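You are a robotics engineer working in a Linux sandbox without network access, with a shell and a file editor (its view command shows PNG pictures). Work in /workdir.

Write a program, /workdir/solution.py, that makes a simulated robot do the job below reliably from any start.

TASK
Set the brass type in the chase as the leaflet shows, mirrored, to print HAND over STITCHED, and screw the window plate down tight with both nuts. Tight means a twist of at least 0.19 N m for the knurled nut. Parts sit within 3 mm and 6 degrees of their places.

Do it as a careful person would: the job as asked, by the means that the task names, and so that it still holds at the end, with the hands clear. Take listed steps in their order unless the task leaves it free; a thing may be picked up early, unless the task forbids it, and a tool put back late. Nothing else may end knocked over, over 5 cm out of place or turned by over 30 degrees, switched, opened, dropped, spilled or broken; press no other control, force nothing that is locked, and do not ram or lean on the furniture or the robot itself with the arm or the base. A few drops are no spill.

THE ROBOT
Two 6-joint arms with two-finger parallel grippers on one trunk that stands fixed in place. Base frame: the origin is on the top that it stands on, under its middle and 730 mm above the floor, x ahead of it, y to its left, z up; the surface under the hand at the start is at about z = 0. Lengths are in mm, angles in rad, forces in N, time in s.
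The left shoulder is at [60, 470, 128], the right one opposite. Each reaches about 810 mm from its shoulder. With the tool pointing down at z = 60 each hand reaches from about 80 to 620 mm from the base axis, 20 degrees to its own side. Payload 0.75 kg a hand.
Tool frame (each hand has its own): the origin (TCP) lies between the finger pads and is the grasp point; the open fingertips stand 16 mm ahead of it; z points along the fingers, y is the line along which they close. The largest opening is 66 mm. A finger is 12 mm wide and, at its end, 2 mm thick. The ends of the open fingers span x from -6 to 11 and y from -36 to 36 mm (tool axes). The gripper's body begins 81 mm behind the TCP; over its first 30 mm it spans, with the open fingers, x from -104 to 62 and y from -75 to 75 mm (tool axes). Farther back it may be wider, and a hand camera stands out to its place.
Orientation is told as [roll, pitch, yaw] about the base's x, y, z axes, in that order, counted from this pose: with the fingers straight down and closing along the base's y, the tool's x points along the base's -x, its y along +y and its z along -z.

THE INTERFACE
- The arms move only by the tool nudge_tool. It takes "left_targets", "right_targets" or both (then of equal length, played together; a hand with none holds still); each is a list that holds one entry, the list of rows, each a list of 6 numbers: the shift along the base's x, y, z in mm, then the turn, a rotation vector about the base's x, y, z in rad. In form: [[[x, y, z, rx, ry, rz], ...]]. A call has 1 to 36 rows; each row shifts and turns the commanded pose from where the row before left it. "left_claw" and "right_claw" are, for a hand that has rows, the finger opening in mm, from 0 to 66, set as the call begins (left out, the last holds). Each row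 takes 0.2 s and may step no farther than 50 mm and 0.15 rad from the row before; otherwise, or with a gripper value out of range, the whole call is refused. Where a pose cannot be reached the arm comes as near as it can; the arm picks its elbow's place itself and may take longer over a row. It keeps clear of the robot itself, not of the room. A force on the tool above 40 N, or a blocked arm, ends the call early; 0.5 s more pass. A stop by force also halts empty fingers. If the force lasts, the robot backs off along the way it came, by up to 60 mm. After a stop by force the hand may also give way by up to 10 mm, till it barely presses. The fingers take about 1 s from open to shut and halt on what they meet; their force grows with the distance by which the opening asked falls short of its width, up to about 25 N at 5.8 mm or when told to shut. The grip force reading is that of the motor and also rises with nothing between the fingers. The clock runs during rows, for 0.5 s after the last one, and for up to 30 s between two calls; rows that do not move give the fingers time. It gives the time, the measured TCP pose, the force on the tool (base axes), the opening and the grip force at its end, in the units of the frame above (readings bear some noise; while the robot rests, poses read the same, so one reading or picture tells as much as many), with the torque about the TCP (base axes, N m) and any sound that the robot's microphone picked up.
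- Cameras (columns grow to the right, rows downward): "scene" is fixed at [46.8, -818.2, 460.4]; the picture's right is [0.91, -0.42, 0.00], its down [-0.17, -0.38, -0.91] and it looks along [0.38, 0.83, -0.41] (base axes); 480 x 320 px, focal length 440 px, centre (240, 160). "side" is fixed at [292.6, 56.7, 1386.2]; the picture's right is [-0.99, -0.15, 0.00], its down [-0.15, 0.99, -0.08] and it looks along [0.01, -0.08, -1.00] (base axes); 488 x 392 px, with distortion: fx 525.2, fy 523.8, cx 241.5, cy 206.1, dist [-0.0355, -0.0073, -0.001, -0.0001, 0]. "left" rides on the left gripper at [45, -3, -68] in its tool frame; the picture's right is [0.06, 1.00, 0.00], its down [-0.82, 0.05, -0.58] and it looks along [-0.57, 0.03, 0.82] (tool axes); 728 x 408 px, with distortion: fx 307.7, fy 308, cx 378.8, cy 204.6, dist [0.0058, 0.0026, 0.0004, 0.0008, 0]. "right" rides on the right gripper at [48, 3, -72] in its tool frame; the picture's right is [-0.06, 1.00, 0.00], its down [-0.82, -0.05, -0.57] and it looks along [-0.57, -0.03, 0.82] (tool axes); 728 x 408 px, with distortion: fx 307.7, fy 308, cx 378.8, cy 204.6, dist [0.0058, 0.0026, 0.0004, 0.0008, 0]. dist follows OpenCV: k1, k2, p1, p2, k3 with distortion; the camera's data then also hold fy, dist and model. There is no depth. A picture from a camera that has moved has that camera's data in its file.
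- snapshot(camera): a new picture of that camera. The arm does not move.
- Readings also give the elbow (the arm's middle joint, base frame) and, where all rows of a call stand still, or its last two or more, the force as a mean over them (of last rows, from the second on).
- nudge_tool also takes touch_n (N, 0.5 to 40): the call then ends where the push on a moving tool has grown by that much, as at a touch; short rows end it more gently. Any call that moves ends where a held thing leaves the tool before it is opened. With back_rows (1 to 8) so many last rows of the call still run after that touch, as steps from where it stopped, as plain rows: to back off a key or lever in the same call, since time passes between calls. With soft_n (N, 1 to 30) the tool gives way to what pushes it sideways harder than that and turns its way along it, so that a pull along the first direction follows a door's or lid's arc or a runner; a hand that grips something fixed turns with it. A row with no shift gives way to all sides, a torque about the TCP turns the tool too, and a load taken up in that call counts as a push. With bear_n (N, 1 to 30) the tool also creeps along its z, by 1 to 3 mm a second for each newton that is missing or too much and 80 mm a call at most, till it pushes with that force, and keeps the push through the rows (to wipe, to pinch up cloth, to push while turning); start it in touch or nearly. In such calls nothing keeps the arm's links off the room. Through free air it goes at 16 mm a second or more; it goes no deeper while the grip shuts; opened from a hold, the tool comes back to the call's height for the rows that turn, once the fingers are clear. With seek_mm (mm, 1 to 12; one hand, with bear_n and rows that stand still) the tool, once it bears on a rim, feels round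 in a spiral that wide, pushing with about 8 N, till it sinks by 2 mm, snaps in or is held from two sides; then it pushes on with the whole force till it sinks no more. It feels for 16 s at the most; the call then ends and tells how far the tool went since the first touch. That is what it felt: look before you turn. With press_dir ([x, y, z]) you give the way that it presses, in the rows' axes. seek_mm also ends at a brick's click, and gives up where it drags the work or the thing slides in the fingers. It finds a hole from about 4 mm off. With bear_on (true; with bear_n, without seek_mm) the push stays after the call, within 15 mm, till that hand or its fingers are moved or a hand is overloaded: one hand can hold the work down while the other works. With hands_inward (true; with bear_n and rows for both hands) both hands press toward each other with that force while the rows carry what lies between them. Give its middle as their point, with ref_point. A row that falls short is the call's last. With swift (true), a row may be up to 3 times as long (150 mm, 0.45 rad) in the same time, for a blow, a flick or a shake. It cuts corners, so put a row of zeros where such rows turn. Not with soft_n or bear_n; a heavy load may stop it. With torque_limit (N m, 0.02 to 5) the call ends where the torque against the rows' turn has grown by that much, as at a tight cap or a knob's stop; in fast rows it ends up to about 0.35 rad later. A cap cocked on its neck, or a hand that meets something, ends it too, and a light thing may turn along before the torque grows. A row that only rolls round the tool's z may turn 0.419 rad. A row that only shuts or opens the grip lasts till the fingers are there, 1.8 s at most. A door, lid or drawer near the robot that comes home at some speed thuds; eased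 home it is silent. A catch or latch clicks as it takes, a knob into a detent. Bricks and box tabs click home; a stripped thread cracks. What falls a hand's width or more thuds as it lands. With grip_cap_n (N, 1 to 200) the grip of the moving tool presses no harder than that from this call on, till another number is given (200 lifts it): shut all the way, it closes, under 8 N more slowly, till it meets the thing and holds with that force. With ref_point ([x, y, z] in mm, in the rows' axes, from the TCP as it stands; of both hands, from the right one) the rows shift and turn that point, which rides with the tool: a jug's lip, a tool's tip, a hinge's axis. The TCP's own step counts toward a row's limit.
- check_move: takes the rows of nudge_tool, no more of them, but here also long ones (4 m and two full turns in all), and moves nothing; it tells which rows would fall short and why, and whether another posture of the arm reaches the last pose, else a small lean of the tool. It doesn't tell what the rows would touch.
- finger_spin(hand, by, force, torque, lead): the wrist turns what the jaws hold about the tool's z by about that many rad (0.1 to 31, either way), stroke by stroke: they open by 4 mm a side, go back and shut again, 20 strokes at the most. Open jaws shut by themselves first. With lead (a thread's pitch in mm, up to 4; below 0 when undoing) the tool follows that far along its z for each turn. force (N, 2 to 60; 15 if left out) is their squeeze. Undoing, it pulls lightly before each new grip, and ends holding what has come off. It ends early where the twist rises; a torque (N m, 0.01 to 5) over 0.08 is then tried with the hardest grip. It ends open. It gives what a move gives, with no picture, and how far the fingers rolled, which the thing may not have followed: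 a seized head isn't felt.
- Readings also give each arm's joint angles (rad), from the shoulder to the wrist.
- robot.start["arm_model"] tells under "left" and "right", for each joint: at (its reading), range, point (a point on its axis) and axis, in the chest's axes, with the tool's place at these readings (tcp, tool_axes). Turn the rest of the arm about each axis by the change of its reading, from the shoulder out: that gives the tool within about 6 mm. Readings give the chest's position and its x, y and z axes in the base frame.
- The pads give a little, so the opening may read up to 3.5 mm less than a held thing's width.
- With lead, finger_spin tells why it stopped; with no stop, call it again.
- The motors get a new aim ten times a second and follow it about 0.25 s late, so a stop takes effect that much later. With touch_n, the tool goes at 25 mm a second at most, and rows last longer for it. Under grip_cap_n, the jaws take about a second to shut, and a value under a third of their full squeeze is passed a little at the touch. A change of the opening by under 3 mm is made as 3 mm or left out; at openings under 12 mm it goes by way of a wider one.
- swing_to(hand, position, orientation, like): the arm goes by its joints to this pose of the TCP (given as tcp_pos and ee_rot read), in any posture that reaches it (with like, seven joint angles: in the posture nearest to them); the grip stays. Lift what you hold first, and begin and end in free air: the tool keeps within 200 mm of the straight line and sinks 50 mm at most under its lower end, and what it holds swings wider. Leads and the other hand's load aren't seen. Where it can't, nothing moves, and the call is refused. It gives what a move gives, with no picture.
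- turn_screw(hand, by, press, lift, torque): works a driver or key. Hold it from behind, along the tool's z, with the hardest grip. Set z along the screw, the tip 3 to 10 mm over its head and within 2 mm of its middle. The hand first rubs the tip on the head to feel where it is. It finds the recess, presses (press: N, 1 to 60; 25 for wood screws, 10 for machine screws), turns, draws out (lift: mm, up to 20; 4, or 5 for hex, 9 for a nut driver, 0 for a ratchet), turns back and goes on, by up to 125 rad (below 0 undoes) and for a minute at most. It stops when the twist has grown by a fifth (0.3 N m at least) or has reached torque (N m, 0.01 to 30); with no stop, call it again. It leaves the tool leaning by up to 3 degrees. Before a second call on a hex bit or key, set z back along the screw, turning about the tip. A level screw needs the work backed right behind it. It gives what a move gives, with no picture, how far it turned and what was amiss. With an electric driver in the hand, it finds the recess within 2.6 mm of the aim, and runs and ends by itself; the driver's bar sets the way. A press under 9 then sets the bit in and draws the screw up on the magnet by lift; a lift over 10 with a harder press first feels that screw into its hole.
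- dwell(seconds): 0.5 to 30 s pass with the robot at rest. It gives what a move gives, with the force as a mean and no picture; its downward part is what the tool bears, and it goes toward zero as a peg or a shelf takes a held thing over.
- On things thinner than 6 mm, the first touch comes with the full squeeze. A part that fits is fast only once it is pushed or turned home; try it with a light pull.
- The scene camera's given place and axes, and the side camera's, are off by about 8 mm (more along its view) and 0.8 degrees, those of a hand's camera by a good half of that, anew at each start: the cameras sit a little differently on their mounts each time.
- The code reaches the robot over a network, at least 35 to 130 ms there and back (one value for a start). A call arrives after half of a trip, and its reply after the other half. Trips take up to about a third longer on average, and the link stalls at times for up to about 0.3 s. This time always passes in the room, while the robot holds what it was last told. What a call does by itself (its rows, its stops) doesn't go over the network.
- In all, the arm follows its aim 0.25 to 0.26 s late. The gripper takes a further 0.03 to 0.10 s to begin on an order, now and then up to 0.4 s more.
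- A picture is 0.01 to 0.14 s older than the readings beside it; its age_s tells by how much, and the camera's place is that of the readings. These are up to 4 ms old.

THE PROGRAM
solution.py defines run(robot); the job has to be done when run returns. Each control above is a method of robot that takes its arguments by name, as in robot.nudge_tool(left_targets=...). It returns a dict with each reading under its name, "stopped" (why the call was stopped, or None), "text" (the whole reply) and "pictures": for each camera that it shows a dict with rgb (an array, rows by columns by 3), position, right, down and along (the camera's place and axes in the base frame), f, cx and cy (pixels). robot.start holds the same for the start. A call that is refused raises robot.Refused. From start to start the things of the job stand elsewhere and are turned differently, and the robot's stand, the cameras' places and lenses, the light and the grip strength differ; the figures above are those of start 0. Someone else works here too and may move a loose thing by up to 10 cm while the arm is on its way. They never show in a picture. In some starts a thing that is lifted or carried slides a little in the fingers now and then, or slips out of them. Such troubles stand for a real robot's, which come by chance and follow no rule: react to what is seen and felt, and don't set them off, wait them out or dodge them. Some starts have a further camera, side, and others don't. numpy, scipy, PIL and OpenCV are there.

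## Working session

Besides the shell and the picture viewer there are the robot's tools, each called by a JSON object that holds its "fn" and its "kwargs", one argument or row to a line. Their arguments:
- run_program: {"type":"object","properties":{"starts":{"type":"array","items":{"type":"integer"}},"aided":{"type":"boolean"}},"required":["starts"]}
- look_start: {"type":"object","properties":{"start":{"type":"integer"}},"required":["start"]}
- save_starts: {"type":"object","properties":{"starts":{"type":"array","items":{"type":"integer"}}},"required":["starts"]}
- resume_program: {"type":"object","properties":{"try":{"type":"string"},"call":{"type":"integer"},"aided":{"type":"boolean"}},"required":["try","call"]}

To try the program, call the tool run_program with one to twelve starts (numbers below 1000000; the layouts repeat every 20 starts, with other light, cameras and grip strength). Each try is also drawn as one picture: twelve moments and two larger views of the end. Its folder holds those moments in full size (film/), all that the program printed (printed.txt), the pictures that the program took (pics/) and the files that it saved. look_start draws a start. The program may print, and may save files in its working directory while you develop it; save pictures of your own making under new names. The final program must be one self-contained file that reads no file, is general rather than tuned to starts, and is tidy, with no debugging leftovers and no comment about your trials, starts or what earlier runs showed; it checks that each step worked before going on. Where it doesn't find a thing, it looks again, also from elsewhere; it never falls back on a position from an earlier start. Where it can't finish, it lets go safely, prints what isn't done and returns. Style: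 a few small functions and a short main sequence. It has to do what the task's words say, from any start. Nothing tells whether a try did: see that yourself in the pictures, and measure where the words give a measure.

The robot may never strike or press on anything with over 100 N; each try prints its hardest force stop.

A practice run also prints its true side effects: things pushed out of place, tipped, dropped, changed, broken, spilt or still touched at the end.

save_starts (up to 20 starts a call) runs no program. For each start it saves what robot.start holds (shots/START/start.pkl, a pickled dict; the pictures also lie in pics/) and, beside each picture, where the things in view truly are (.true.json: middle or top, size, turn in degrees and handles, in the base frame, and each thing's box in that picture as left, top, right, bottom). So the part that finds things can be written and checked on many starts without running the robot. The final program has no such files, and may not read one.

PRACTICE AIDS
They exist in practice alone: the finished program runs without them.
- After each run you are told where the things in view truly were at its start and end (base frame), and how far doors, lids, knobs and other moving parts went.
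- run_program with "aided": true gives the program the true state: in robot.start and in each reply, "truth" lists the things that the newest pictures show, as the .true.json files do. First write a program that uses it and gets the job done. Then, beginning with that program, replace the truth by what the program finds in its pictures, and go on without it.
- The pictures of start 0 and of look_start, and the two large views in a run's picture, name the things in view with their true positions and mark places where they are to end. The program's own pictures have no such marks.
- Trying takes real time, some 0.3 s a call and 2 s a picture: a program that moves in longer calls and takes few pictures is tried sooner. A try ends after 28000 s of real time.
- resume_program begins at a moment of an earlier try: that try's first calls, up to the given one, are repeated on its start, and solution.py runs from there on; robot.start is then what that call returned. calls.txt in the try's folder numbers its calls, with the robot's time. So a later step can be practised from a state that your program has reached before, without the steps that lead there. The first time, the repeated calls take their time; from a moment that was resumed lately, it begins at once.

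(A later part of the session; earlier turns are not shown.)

```bash
cd /workdir && cut -c1-200 runs/018_start3/printed.txt | sed -n '5,150p' | grep -v "roll [0-9]"
```

```text
   held v4 op 57.3 off [-0.9  0.   0.2 -0.6  0.1  0.2]
    v5 [ 0.  -5.5 44.9  0.2  0.5  0.4] q 0.41 0.84/273 C [294.   -5.4  34.1 -92.3] F [-4  6 -2]
    v6 [-2.3 -0.4 20.3 -9.9 -0.6  0.2] q 0.43 0.85/322 C [296.6  -5.4  37.2 -92.1] F [-4  7  0]
    v7 [-3.6  1.5 20.5 -9.9 -0.3  0.3] q 0.55 0.83/281 C [296.4  -5.4  37.4 -92.1] F [-5  8 -2]
    v8 [ 0.8  0.9  2.1  1.2 -0.8 -0.1] q 0.64 0.89/364 C [297.4  -3.4  34.6 -91.8] F [ 1  1 15]
    v9 None q 0.00 0.78/379 C [293.2  -5.4  35.2 -92.4] F [-1  0 -2]
   IN PLACE True [ 1.3  0.4  0.5 -0.6  0.5 -0.2] q 0.63/189
  sight v10 nut [149 207  15  61] 1.00 -> nut [ 161  203   28 -178] 1.01
  sight v11 nut [ 161  203   28 -178] 1.01 -> nut [152 214  21   2] 0.94
  sight v12 nut [152 214  21   2] 0.94 -> nut [156 204  27   0] 0.93
  pick left cost 0.04 direct 1 lean None op 40 hold [ 0.5 -0.  13.7  0.  -0.  -0. ]
   held v17 op 23.8 off [-0.6  0.  -1.3 -0.2 -0.1  0.2]
    v18 [ 5.7  0.4 36.1 -0.4  1.3 -1.3] q 0.62 0.82/362 C [293.2  -5.6  39.6 -91.3] F [-4  4 -2]
TRIAL (3, 0)
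    v19 [ 2.3 -3.2 11.3 -0.5  0.2 -0.2] q 0.65 0.64/299 C [295.9  -3.9  39.2 -90.9] F [ 2 -5 -1]
    v20 [ 3.4 -2.3  8.2 -0.5 -0.5 -0.1] q 0.71 0.59/229 C [296.2  -3.5  38.9 -90.9] F [ 3 -5 -1]
    v21 [ 2.3 -0.5  7.2 -0.7 -0.5  0.1] q 0.72 0.65/264 C [296.3  -3.4  38.9 -90.9] F [ 2 -3  0]
    v22 [-0.2  0.5  6.9 -0.2 -0.1  0.4] q 0.76 0.58/237 C [296.4  -3.7  39.1 -91. ] F [ 8 -7 -2]
TRIAL (0, 3)
    v23 [ 0.1  0.2  6.   0.2  0.1 -0.5] q 0.81 0.61/261 C [296.3  -2.8  38.7 -90.8] F [ 1 -2  9]
    v24 [ 0.  -0.1  6.5  0.7  0.  -0.4] q 0.77 0.61/252 C [296.3  -2.7  38.9 -90.9] F [-1  0 16]
    v25 [ 0.2 -0.1  6.2  0.2 -0.3 -0.6] q 0.78 0.60/250 C [296.4  -2.6  38.9 -90.9] F [-1  2 17]
    v26 [ 0.1  0.   6.5 -0.7 -0.6 -0.6] q 0.78 0.61/256 C [296.6  -2.4  39.  -90.9] F [  7 -10   0]
TRIAL (-2, 0)
    v27 [-0.1 -0.   6.8  0.3 -0.1 -0.5] q 0.78 0.60/249 C [295.9  -2.4  38.8 -90.7] F [-1  0 11]
    v28 [ 0.1 -0.   6.2  0.  -0.5 -0.5] q 0.77 0.57/235 C [296.1  -2.5  38.8 -90.7] F [-1  3 17]
    v29 [-0.  -0.   6.4  0.1 -0.5 -0.5] q 0.81 0.58/241 C [296.1  -2.5  38.8 -90.7] F [-2  5 14]
    v30 [-0.1  0.   6.6 -0.1 -0.6 -0.3] q 0.77 0.63/256 C [296.2  -2.4  39.  -90.6] F [ 4 -2  3]
TRIAL (0, -2)
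    v31 [-0.8 -2.2  7.9  0.3 -0.  -0.1] q 0.70 0.67/277 C [295.4  -2.9  38.9 -90.4] F [ 0  2 11]
    v32 [-0.1 -0.1  6.8 -0.2 -0.3 -0.4] q 0.78 0.76/300 C [295.6  -3.7  38.1 -90.2] F [-2  6 18]
    v33 [-0.1 -0.   6.9 -0.1 -0.1 -0.4] q 0.83 0.76/298 C [295.8  -3.9  38.  -90.2] F [-7 12 11]
    v34 [-0.1 -0.1  6.9  0.1  0.4 -0.5] q 0.78 0.74/301 C [295.8  -4.   38.1 -90.2] F [-13  12   9]
TRIAL (1.5, 1.5)
    v35 [-0.1  0.4  6.4 -0.1  0.1  0. ] q 0.77 0.68/259 C [295.6  -3.2  38.3 -90.2] F [-6  7  8]
    v36 [-0.   0.4  6.  -0.5 -0.4  0.1] q 0.82 0.65/238 C [295.8  -3.2  38.3 -90.2] F [-4  3 14]
    v37 [-0.   0.3  6.   0.2  0.   0.1] q 0.79 0.68/253 C [295.2  -3.   38.2 -90.3] F [-10  15  10]
    v38 [-0.1  0.2  6.2  0.8 -0.2  0.2] q 0.79 0.69/248 C [295.9  -4.2  38.4 -90.6] F [-9 17  8]
TRIAL (-1.5, 1)
    v39 [-1.7  0.1  8.8 -0.4  0.1  0.1] q 0.72 0.74/296 C [296.5  -4.7  38.7 -90.5] F [ 4 -5 -1]
    v40 [-0.3  0.3  6.5 -0.2 -0.1 -0.3] q 0.80 0.76/294 C [296.   -4.5  38.2 -90.4] F [-1  3 15]
    v41 [-0.2  0.2  6.3  0.4  0.2 -0.4] q 0.77 0.77/294 C [295.8  -4.3  38.3 -90.4] F [-10  16   9]
    v42 [-0.2  0.2  6.4  0.3  0.1 -0.1] q 0.78 0.76/286 C [297.   -6.   38.2 -90.8] F [-9 18 10]
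TRIAL (0, 1.2)
    v43 [ 0.1  0.2  8.  -0.1  0.5  0. ] q 0.69 0.66/262 C [297.   -5.9  39.  -90.9] F [ 2 -4 -1]
    v44 [ 0.1  0.1  7.5 -0.2  0.4 -0.1] q 0.69 0.65/253 C [297.2  -5.7  38.8 -90.9] F [1 0 1]
    v45 [ 0.   0.1  6.8 -0.1  0.1  0. ] q 0.77 0.68/253 C [297.1  -5.8  38.4 -90.9] F [-9 16 10]
    v46 [0.1 0.  6.5 0.2 0.3 0. ] q 0.78 0.66/244 C [297.1  -5.9  38.6 -90.9] F [-8 17 10]
TRIAL (0, 0)
    v47 [-0.2 -3.3  7.7 -0.1  0.1 -0. ] q 0.72 0.66/261 C [297.3  -5.9  38.4 -91. ] F [ 3 -4  1]
    v48 [-0.1 -3.5  7.5 -0.2 -0.1 -0. ] q 0.73 0.65/253 C [297.1  -6.1  38.1 -91. ] F [-2  0 16]
    roll -3.85 t 779.0 j6 -2.881 aim -2.896 op 23.8 F [-2.3, -0.4, 8.6] M [-0.05, -0.04, 0.04] pos [299.3  89.1  57.3] | None []
   NUT v49 [-0.3 -0.3  7.7 -0.1 -0.2 -0. ] 0.10/10 chase 0.70/273 [297.9  -5.4  37.7 -90.8] hand [-3.3 -7.   4.2]
    shut t 790.0 j6 2.944 aim 2.948 op 25.3 F [0.2, -1.7, -0.1] M [-0.1, -0.07, -0.01] pos [300.7  96.7  57.8] | None []
    roll -5.84 t 793.6 j6 -2.887 aim -2.896 op 24.5 F [2.6, -6.4, 0.4] M [0.07, 0.07, 0.0] pos [300.1  95.8  58.6] | None []
   NUT v50 [-0.3  0.3  5.7 -0.2  0.3  0. ] 0.88/113 chase 0.65/243 [298.5  -6.   39.5 -90.3] hand [1.4 2.7 8.3]
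    shut t 803.4 j6 2.956 aim 2.959 op 24.8 F [1.5, -2.3, 0.0] M [-0.11, 0.03, 0.0] pos [300.3  94.9  59.2] | None []
    roll -5.86 t 808.6 j6 -2.883 aim -2.897 op 24.5 F [0.5, -0.4, -0.1] M [-0.11, 0.01, 0.03] pos [300.5  95.3  59.6] | None []
   NUT v51 [-0.4  0.3  4.8 -0.   0.2  0. ] 0.89/116 chase 0.66/275 [297.5  -5.7  38.8 -90.8] hand [-0.1 -0.8 10.6]
    shut t 816.6 j6 2.954 aim 2.956 op 25.2 F [0.1, -0.9, 0.4] M [0.11, 0.09, 0.01] pos [300.   95.4  61.4] | None []
    roll -5.85 t 821.8 j6 -2.882 aim -2.898 op 24.5 F [0.4, -0.9, 0.3] M [0.02, 0.04, 0.01] pos [300.6  95.3  61.4] | None []
   NUT v52 [-0.4  0.3  3.9 -0.1  0.2  0. ] 0.92/121 chase 0.67/294 [297.5  -5.8  38.5 -90.8] hand [ 0.  -1.2 13.4]
    shut t 831.8 j6 2.955 aim 2.960 op 25.2 F [2.0, -3.8, 0.5] M [-0.06, -0.01, -0.02] pos [299.1  97.4  56.9] | None []
    roll -5.85 t 836.3 j6 -2.889 aim -2.895 op 24.5 F [-0.4, -3.5, 0.2] M [-0.09, 0.0, 0.05] pos [298.6  96.7  57.7] | None []
   NUT v53 [-0.4  0.3  3.  -0.1  0.2  0. ] 0.84/108 chase 0.66/264 [297.6  -5.2  39.1 -90.2] hand [ 1.   1.6 10.8]
    shut t 846.0 j6 2.945 aim 2.949 op 25.2 F [4.0, -3.5, -0.4] M [0.11, 0.03, -0.03] pos [298.2  97.6  57.7] | None []
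    roll -5.84 t 850.0 j6 -2.888 aim -2.895 op 24.5 F [3.8, -4.4, 0.1] M [0.05, 0.07, -0.01] pos [297.4  97.   58.5] | None []
   NUT v54 [-0.5  0.3  2.2 -0.   0.2  0. ] 0.85/114 chase 0.67/283 [297.1  -4.9  38.8 -90. ] hand [-0.1  0.5 12.5]
    shut t 858.1 j6 2.959 aim 2.963 op 25.3 F [1.4, -1.8, 0.1] M [0.16, 0.09, -0.04] pos [297.4  97.7  59.2] | None []
    roll -5.86 t 862.9 j6 -2.880 aim -2.896 op 24.3 F [1.0, -2.2, -0.6] M [-0.07, 0.08, 0.03] pos [296.9  96.9  59.9] | None []
   NUT v55 [-0.4  0.3  1.2 -0.1  0.  -0. ] 0.86/115 chase 0.66/286 [296.4  -4.8  38.8 -89.9] hand [ 0.5  0.5 14.6]
    shut t 870.7 j6 2.963 aim 2.960 op 25.2 F [2.3, -2.4, -1.6] M [0.04, 0.12, -0.04] pos [297.2  97.3  60.7] | None []
    roll -5.86 t 875.6 j6 -2.427 aim -2.902 op 24.7 F [1.2, 0.6, 0.7] M [-0.02, -0.08, 0.0] pos [300.2  96.7  62.1] | stopped in row 15 (left hand): the torque grew by the amount asked; the commanded 
   NUT v56 [-0.4  0.3  0.4 -0.3  0.  -0. ] 0.86/119 chase 0.67/305 [294.3  -4.1  38.3 -89.7] hand [ 1.3 -1.  20.1]
    shut t 881.3 j6 0.961 aim 0.937 op 0.0 F [-2.0, 3.2, 0.7] M [-0.13, -0.05, 0.02] pos [296.3  95.8  64.7] | None []
    roll -0.02 t 882.1 j6 0.947 aim 0.917 op 0.0 F [-1.1, 0.5, 1.8] M [0.09, 0.1, 0.0] pos [296.6  95.5  64.6] | None []
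    roll -0.02 t 883.0 j6 0.927 aim 0.897 op 0.0 F [-3.2, 1.9, 1.4] M [-0.07, -0.12, -0.03] pos [296.6  95.5  64.6] | None []
    roll -0.02 t 884.0 j6 0.915 aim 0.877 op 0.0 F [0.4, -0.2, 3.1] M [0.01, 0.0, 0.0] pos [296.8  95.7  64.6] | None []
    roll -0.02 t 884.8 j6 0.886 aim 0.857 op 0.0 F [-0.2, -0.2, 1.4] M [0.0, -0.05, 0.03] pos [296.7  95.6  64.6] | None []
    roll -0.02 t 885.7 j6 0.869 aim 0.837 op 0.0 F [0.4, -2.1, 6.8] M [0.12, 0.14, 0.04] pos [296.8  95.5  64.6] | None []
    roll -0.02 t 886.6 j6 0.851 aim 0.817 op 0.0 F [-1.3, 0.4, 2.7] M [-0.1, -0.02, 0.03] pos [296.8  95.4  64.6] | None []
    roll -0.02 t 887.5 j6 0.833 aim 0.797 op 0.0 F [-0.3, 0.4, 2.3] M [0.12, 0.12, 0.03] pos [296.9  96.   64.7] | None []
    roll -0.02 t 888.4 j6 0.814 aim 0.777 op 0.0 F [-0.8, -1.6, 6.8] M [0.12, 0.14, 0.03] pos [296.9  95.9  64.6] | None []
    roll -0.02 t 889.2 j6 0.790 aim 0.757 op 0.0 F [0.7, -1.7, 8.4] M [0.16, 0.12, -0.01] pos [297.   95.7  64.6] | None []
    roll -0.02 t 890.1 j6 0.777 aim 0.737 op 0.0 F [1.6, -1.3, 8.0] M [0.14, 0.17, 0.02] pos [297.   95.6  64.6] | None []
    roll -0.05 t 890.9 j6 0.723 aim 0.687 op 0.0 F [-0.4, -1.1, 5.2] M [0.11, 0.1, 0.01] pos [297.   95.2  64.6] | None []
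    roll -0.05 t 891.8 j6 0.676 aim 0.637 op 0.0 F [0.4, -2.0, 3.3] M [0.03, 0.08, 0.07] pos [296.9  95.2  64.6] | None []
    roll -0.05 t 892.6 j6 0.623 aim 0.587 op 0.0 F [1.5, -3.0, 7.0] M [0.12, 0.14, 0.05] pos [296.9  95.   64.6] | None []
    roll -0.05 t 893.6 j6 0.578 aim 0.537 op 0.0 F [-0.6, 0.2, 3.2] M [-0.01, 0.0, -0.02] pos [296.7  94.9  64.6] | None []
    roll -0.05 t 894.6 j6 0.531 aim 0.487 op 0.0 F [-0.1, -2.6, 5.6] M [-0.04, 0.03, 0.07] pos [296.7  94.7  64.6] | None []
    roll -0.05 t 895.5 j6 0.478 aim 0.437 op 0.0 F [-0.4, 0.0, 3.3] M [0.09, 0.1, 0.01] pos [296.6  95.1  64.6] | None []
   NUT v57 [-0.6 -0.1  0.7  0.4 -1.1 -0.1] 0.92/77 chase 0.76/115 [293.8  -4.2  41.3 -90.1] hand [ 1.3 -2.6 20.3]
    open t 897.2 j6 0.469 aim 0.437 op 40.0 F [-0.2, 2.3, 0.9] M [0.02, -0.02, -0.03] pos [299.   97.6  64.9] | None []
   NUT v58 [-0.9  0.1 -0.2 -0.3 -1.  -0.1] 0.86/103 chase 0.75/173 [293.8  -3.9  39.5 -90. ] hand [ 3.8  0.1 20.3]
END t=898 calls 159 views 60 real 606 cpu 12
```

```bash
cd /workdir; ls; wc -l src/*
```

```text
Ms.pkl
P.txt
__pycache__
b1.py
b2.py
b3.py
base0.py
base1.py
build.sh
chase_bench.pkl
crop.py
dev.py
e1.py
e2.py
e3.py
ed.py
f1.py
f2.py
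fg.npy
fing.pkl
g1.py
g2.py
gl1.py
gl2.py
kin.py
log.py
m1.py
m2.py
m3.py
m4.py
mask1.npy
mkres.py
mont.py
p1.py
pics
q1.py
q2.py
q3.py
q4.py
q5.py
r1.py
r2.py
res.py
runs
sheet.py
shots
solution.py
src
src_009
src_old
start0
t1.py
t2.py
t3.py
t4.py
t5.py
t6.py
t7.py
t8.py
tab.py
v1.py
v2.py
v3.py
view
vis0.py
x1.py
x2.py
z1.py
z2.py
   88 src/a_geom.py
   76 src/b_shapes.py
  109 src/c_parts.py
  156 src/d_view.py
  167 src/e_find.py
  170 src/f_arm.py
  151 src/g_bench.py
  164 src/h_plan.py
  161 src/i_move.py
   55 src/j_set.py
   25 src/k_clamp.py
   77 src/w_main.py
 1399 total
```

```bash
cd /workdir; cat src/a_geom.py src/b_shapes.py src/c_parts.py
```

```text
from collections import namedtuple

import cv2
import numpy as np
from scipy.spatial.transform import Rotation

PI = np.pi
X, Y, Z = np.eye(3)
HANDS = ("left", "right")
Thing = namedtuple("Thing", "name pose quality view", defaults=(0, None))


class Trouble(Exception):
    """A step did not go as it should."""


class ChaseLost(Trouble):
    """The chase does not show where it was."""


class Unfinished(Exception):
    """The job cannot be finished."""


# ---------------------------------------------------------------- geometry

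def rot(vector):
    return cv2.Rodrigues(np.asarray(vector, float))[0]


def rotvec(matrix):
    return Rotation.from_matrix(matrix[:3, :3]).as_rotvec()


def frame(axes=np.eye(3), origin=(0, 0, 0)):
    pose = np.eye(4)
    pose[:3, :3], pose[:3, 3] = axes, origin
    return pose


def shift(x=0.0, y=0.0, z=0.0):
    return frame(origin=(x, y, z))


def turn(vector):
    return frame(rot(vector))


def inv(pose):
    return frame(pose[:3, :3].T, -pose[:3, :3].T @ pose[:3, 3])


def apply(pose, points):
    return np.asarray(points, float) @ pose[:3, :3].T + pose[:3, 3]


def moved(pose, step):
    """The pose shifted by step[:3] and turned by step[3:] about its origin, in base axes."""
    return frame(rot(step[3:]) @ pose[:3, :3], pose[:3, 3] + step[:3])


def between(a, b):
    """The step that takes pose a to pose b."""
    return np.r_[b[:3, 3] - a[:3, 3], rotvec(b[:3, :3] @ a[:3, :3].T)]


def norm(vector):
    return np.linalg.norm(vector, axis=-1)


def unit(vector):
    return vector / np.maximum(norm(vector), 1e-9)[..., None]


def heading(pose):
    return np.arctan2(pose[1, 0], pose[0, 0])


def wrap(angle, period=2 * PI):
    return (angle + period / 2) % period - period / 2


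def upright(x, y, z, yaw):
    return frame(rot(Z * yaw), (x, y, z))


def grid(*axes):
    return np.stack(np.meshgrid(*axes, indexing="ij"), -1).reshape(-1, len(axes))


# ---------------------------------------------------------------- shapes

# An edge between two materials shows in the first colour channel in which their levels differ.
CHANNELS = np.array([[.4, -1.1, .2], [.5, .5, -1], [1, -.5, -.5], [-1.5, 2, -.5], [.33, .33, .33]])
DARK, GOLD, RED, GREEN, LIGHT = range(5)
GROUND, BRASS, GILT, INK, STEEL, PIT, ALLOY, BLACK = range(8)
LEVELS = np.array([[0, 0, 0, 1, 1], [0, 1, 0, 0, 0], [0, 1, 0, 0, 1], [0, 0, 0, 0, 1],
                   [0, 0, 0, 0, 1], [0, 0, 0, 0, 0], [0, 0, 0, 0, 2], [1, 0, 0, 0, 0]])


def box(x0, x1, y0, y1):
    return np.array([[x0, y0], [x1, y0], [x1, y1], [x0, y1]], float)


def circle(radius, x=0.0, corners=20):
    angle = np.arange(corners) * 2 * PI / corners
    return np.c_[x + radius * np.cos(angle), radius * np.sin(angle)]


def along(a, b, step):
    """Points on a segment, clear of its ends, each with the segment's direction."""
    length = norm(b - a)
    count = max(1, int(length / step))
    share = (np.arange(count) + 0.5) / count
    return np.c_[a + share[:, None] * (b - a), np.tile((b - a) / length, (count, 1))]


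def outline(polygon, z, step):
    ring = np.c_[polygon, np.full(len(polygon), z)]
    return np.vstack([along(a, b, step) for a, b in zip(ring, np.roll(ring, -1, 0))])


class Shape:
    """Upright prisms (polygon, bottom, top, top material, side material) and marks on level faces."""

    def __init__(self, prisms, step):
        self.parts, edges = [], [np.zeros((0, 6))]
        for polygon, low, high, top, side in prisms:
            sides = np.c_[unit(np.roll(polygon, -1, 0) - polygon) @ [[0, -1], [1, 0]], np.zeros(len(polygon))]
            offsets = np.r_[(sides[:, :2] * polygon).sum(1), high, -low]
            middle = np.r_[polygon.mean(0), (low + high) / 2]
            radius = np.hypot(norm(polygon - middle[:2]).max(), (high - low) / 2)
            self.parts.append((middle, radius, np.vstack([sides, Z, -Z]), offsets, np.r_[[side] * len(sides), top, side]))
            edges += [outline(polygon, low, step), outline(polygon, high, step)]
            edges += [along(np.r_[p, low], np.r_[p, high], step) for p in polygon]
        self.edges, self.marks = np.vstack(edges), np.zeros((0, 8))

    def mark(self, points, channel, facing=1):
        """Add an outline on a face that looks up or down. Seen from outside, the channel is higher on its left."""
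        self.marks = np.vstack([self.marks, np.c_[points, np.tile([channel, facing], (len(points), 1))]])
        return self

    def add(self, other, offset):
        self.parts += [(middle + offset, radius, normals, offsets + normals @ offset, materials)
                       for middle, radius, normals, offsets, materials in other.parts]
        self.edges = np.vstack([self.edges, other.edges[::2] + np.r_[offset, 0, 0, 0]])
        self.marks = np.vstack([self.marks, other.marks[::2] + np.r_[offset, 0, 0, 0, 0, 0]])


def cast(eye, rays, bodies):
    """Distance to the first surface along each ray, and its material."""
    depth, material = np.full(len(rays), 1e4), np.full(len(rays), GROUND)
    for shape, pose in bodies:
        start, local = apply(inv(pose), eye), rays @ pose[:3, :3]
        for middle, radius, normals, offsets, materials in shape.parts:
            near = np.flatnonzero((local @ (middle - start)) ** 2 > norm(middle - start) ** 2 - radius ** 2)
            slope = local[near] @ normals.T
            reach = (offsets - normals @ start) / np.where(abs(slope) < 1e-9, 1e-9, slope)
            entries = np.where(slope < -1e-9, reach, -1e9)
            face, entry = entries.argmax(1), entries.max(1)
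            hit = (entry < np.where(slope >= -1e-9, reach, 1e9).min(1)) & (entry > 0) & (entry < depth[near])
            lit = np.where((materials == BRASS) & (normals @ pose[2, :3] > 0.85), GILT, materials)
            depth[near[hit]], material[near[hit]] = entry[hit], lit[face[hit]]
    return depth, material


# ---------------------------------------------------------------- the parts

# Outlines of the mirrored faces in about tenths of a millimetre: x y x y ..., holes after a bar.
GLYPHS = {
    "A": "-56 -53 -33 -53 -19 -25 19 -25 33 -53 56 -53 10 53 -9 53|-10 -5 0 17 11 -5",
    "C": "-51 -43 -32 -51 -10 -53 15 -49 35 -37 48 -19 52 0 47 21 35 36 15 49 -10 53 -32 51 -51 43 -51 21 -31 "
         "30 -12 33 7 30 22 18 28 0 22 -18 7 -30 -12 -33 -31 -30 -51 -21",
    "D": "54 -53 54 53 5 53 -19 48 -38 35 -50 18 -54 0 -50 -19 -38 -36 -19 -48 5 -53|"
         "30 -33 5 -33 -15 -27 -26 -15 -30 0 -26 15 -15 27 5 33 30 33",
    "E": "34 -53 34 53 -33 53 -33 33 11 33 11 10 -32 10 -32 -10 11 -10 11 -33 -34 -33 -34 -53",
    "H": "50 -53 50 53 26 53 26 11 -26 11 -26 53 -50 53 -50 -53 -26 -53 -26 -11 26 -11 26 -53",
    "I": "12 -53 12 53 -12 53 -12 -53",
    "N": "54 -53 54 53 33 53 -32 -15 -32 53 -54 53 -54 -53 -33 -53 32 15 32 -53",
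    "S": "32 -43 32 -18 16 -30 3 -33 -7 -32 -11 -24 -6 -15 26 6 33 24 28 39 16 49 0 53 -14 51 -30 44 -30 21 "
         "-13 31 -2 33 7 31 10 24 5 16 -25 -3 -33 -24 -28 -41 -15 -50 0 -53 15 -51",
    "T": "12 -53 12 33 49 33 49 53 -49 53 -49 33 -12 33 -12 -53",
    "*": "0 -53 53 0 0 53 -53 0",
    "_": "",
}
GLYPHS = {name: [np.array(ring.split(), float).reshape(-1, 2) / 9.8 for ring in text.split("|") if ring]
          for name, text in GLYPHS.items()}
BLANK, UNREAD, NUT, PLATE = "_", "?", "nut", "plate"
HALF_WAY_ROUND = [*"HINS*", BLANK, UNREAD, PLATE]
TYPE = "_*HAND*_" + "STITCHED"  # the far row, then the near one, each from right to left
STUD, FACE = 100.0, 23.1
PARTS = [*TYPE, PLATE, NUT, NUT]
SEATS = [shift(52.9 - 15 * k, y, -5) for y in (18, -18) for k in range(8)]  # each part's pose in the chase
SEATS += [shift(z=2.7), shift(STUD, 0, 10.2), shift(-STUD, 0, 10.2)]
FOOT, BODY = box(-7.35, 7.35, -9.8, 9.8), box(-7.35, 7.35, -6.95, 6.95)


def body_top(name):
    return 18.5 if name == BLANK else 20.9


def block_shape(name, stretch=1.0):
    """A type block: x along the row, y across it, the origin under the foot."""
    shape = Shape([(FOOT * (stretch, 1), 0, 5.2, BRASS, BRASS),
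                   (BODY * (stretch, 1), 5.2, body_top(name), BRASS if name == BLANK else INK, BRASS)], 1.2)
    for ring in GLYPHS.get(name, []):
        shape.mark(outline(ring, FACE, 1.2), LIGHT)
    return shape


def chase_shape(count):
    """The chase with so many parts: x to the right, y away from the red stripe, the origin amid its top."""
    walls = [box(-117.6, -60.9, -38, 38), box(60.9, 117.6, -38, 38), box(-60.9, 60.9, -38, -28.6),
             box(-60.9, 60.9, -7.2, 7.2), box(-60.9, 60.9, 28.6, 38)]
    prisms = [(wall, -5, 0, STEEL, PIT) for wall in walls] + [(box(-117.6, 117.6, -38, 38), -15, -5, PIT, PIT)]
    shape = Shape(prisms, 2.0).mark(outline(box(-50, 50, -36.5, -32.2), 0.1, 2.0), RED)
    shape.edges = shape.edges[shape.edges[:, 2] == 0]
    for name, seat in zip(PARTS[:count], SEATS):
        shape.add(MOUNTED[name], seat[:3, 3])
    if count == len(TYPE):  # only what shows both with the plate and without it
        shape.edges = shape.edges[(abs(shape.edges[:, :2]) > (117, 37)).any(1)]
    shape.marks = shape.marks[abs(shape.marks[:, 0]) < 70]
    return shape


def plate_shape(sides):
    """The window plate, with the axes of the chase and the origin in the middle of its underside."""
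    bars = [box(-113, -60.6, -28.8, 28.8), box(60.6, 113, -28.8, 28.8), box(-60.6, 60.6, -28.8, -25.5),
            box(-60.6, 60.6, -10.4, 10.4), box(-60.6, 60.6, 25.5, 28.8)]
    shape = Shape([(bar, 0, 3, ALLOY, sides) for bar in bars], 2.0)
    for x in (-STUD, STUD):
        shape.mark(outline(circle(3.65, x)[::-1], 3, 1.0), LIGHT)
    return shape


def nut_shape(sides):
    """A knurled nut, the origin in its middle."""
    shape = Shape([(circle(12.65, corners=32), -4.4, 4.4, BLACK, sides)], 1.2)
    return shape.mark(outline(circle(3.5)[::-1], 4.4, 1), LIGHT).mark(outline(circle(3.5), -4.4, 1), LIGHT, -1)


def finger_shape(opening):
    """The edges of the two fingers in the hand's frame."""
    shape = Shape([], 1.0)
    for side in (-1, 1):
        outer, tip, heel, inner = finger_corners(opening, side)
        for a, b in ((outer, tip), (tip, heel), (heel, inner)):
            shape.mark(along(b, a, 1.5) if side > 0 else along(a, b, 1.5), LIGHT)
    return shape


def finger_corners(opening, side):
    """A finger's outline as the hand's camera sees it."""
    return np.array([[-12.2, 9.9, 2.8], [-8.9, 0.1, -16], [1.3, -0.1, -15.45], [12.4, 3.0, 14.5]]) * [1, side, 1] \
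        + Y * side * opening / 2


# Polished sides mirror what is around them, so the parts look different when loose and when mounted.
SHAPES = {**{name: block_shape(name) for name in [*GLYPHS, UNREAD]}, NUT: nut_shape(BLACK), PLATE: plate_shape(GROUND)}
MOUNTED = {**{name: block_shape(name, 1.021) for name in GLYPHS}, NUT: nut_shape(STEEL), PLATE: plate_shape(STEEL)}
CHASES = [chase_shape(count) for count in range(len(PARTS) + 1)]


def corners(thing):
    return apply(thing.pose, SHAPES[thing.name].edges[:, :3])


def middle_of(thing):
    return apply(thing.pose, Z * {NUT: 0, PLATE: 1.5}.get(thing.name, 10))


def stands(thing):
    return thing.pose[2, 2] > 0.92
```

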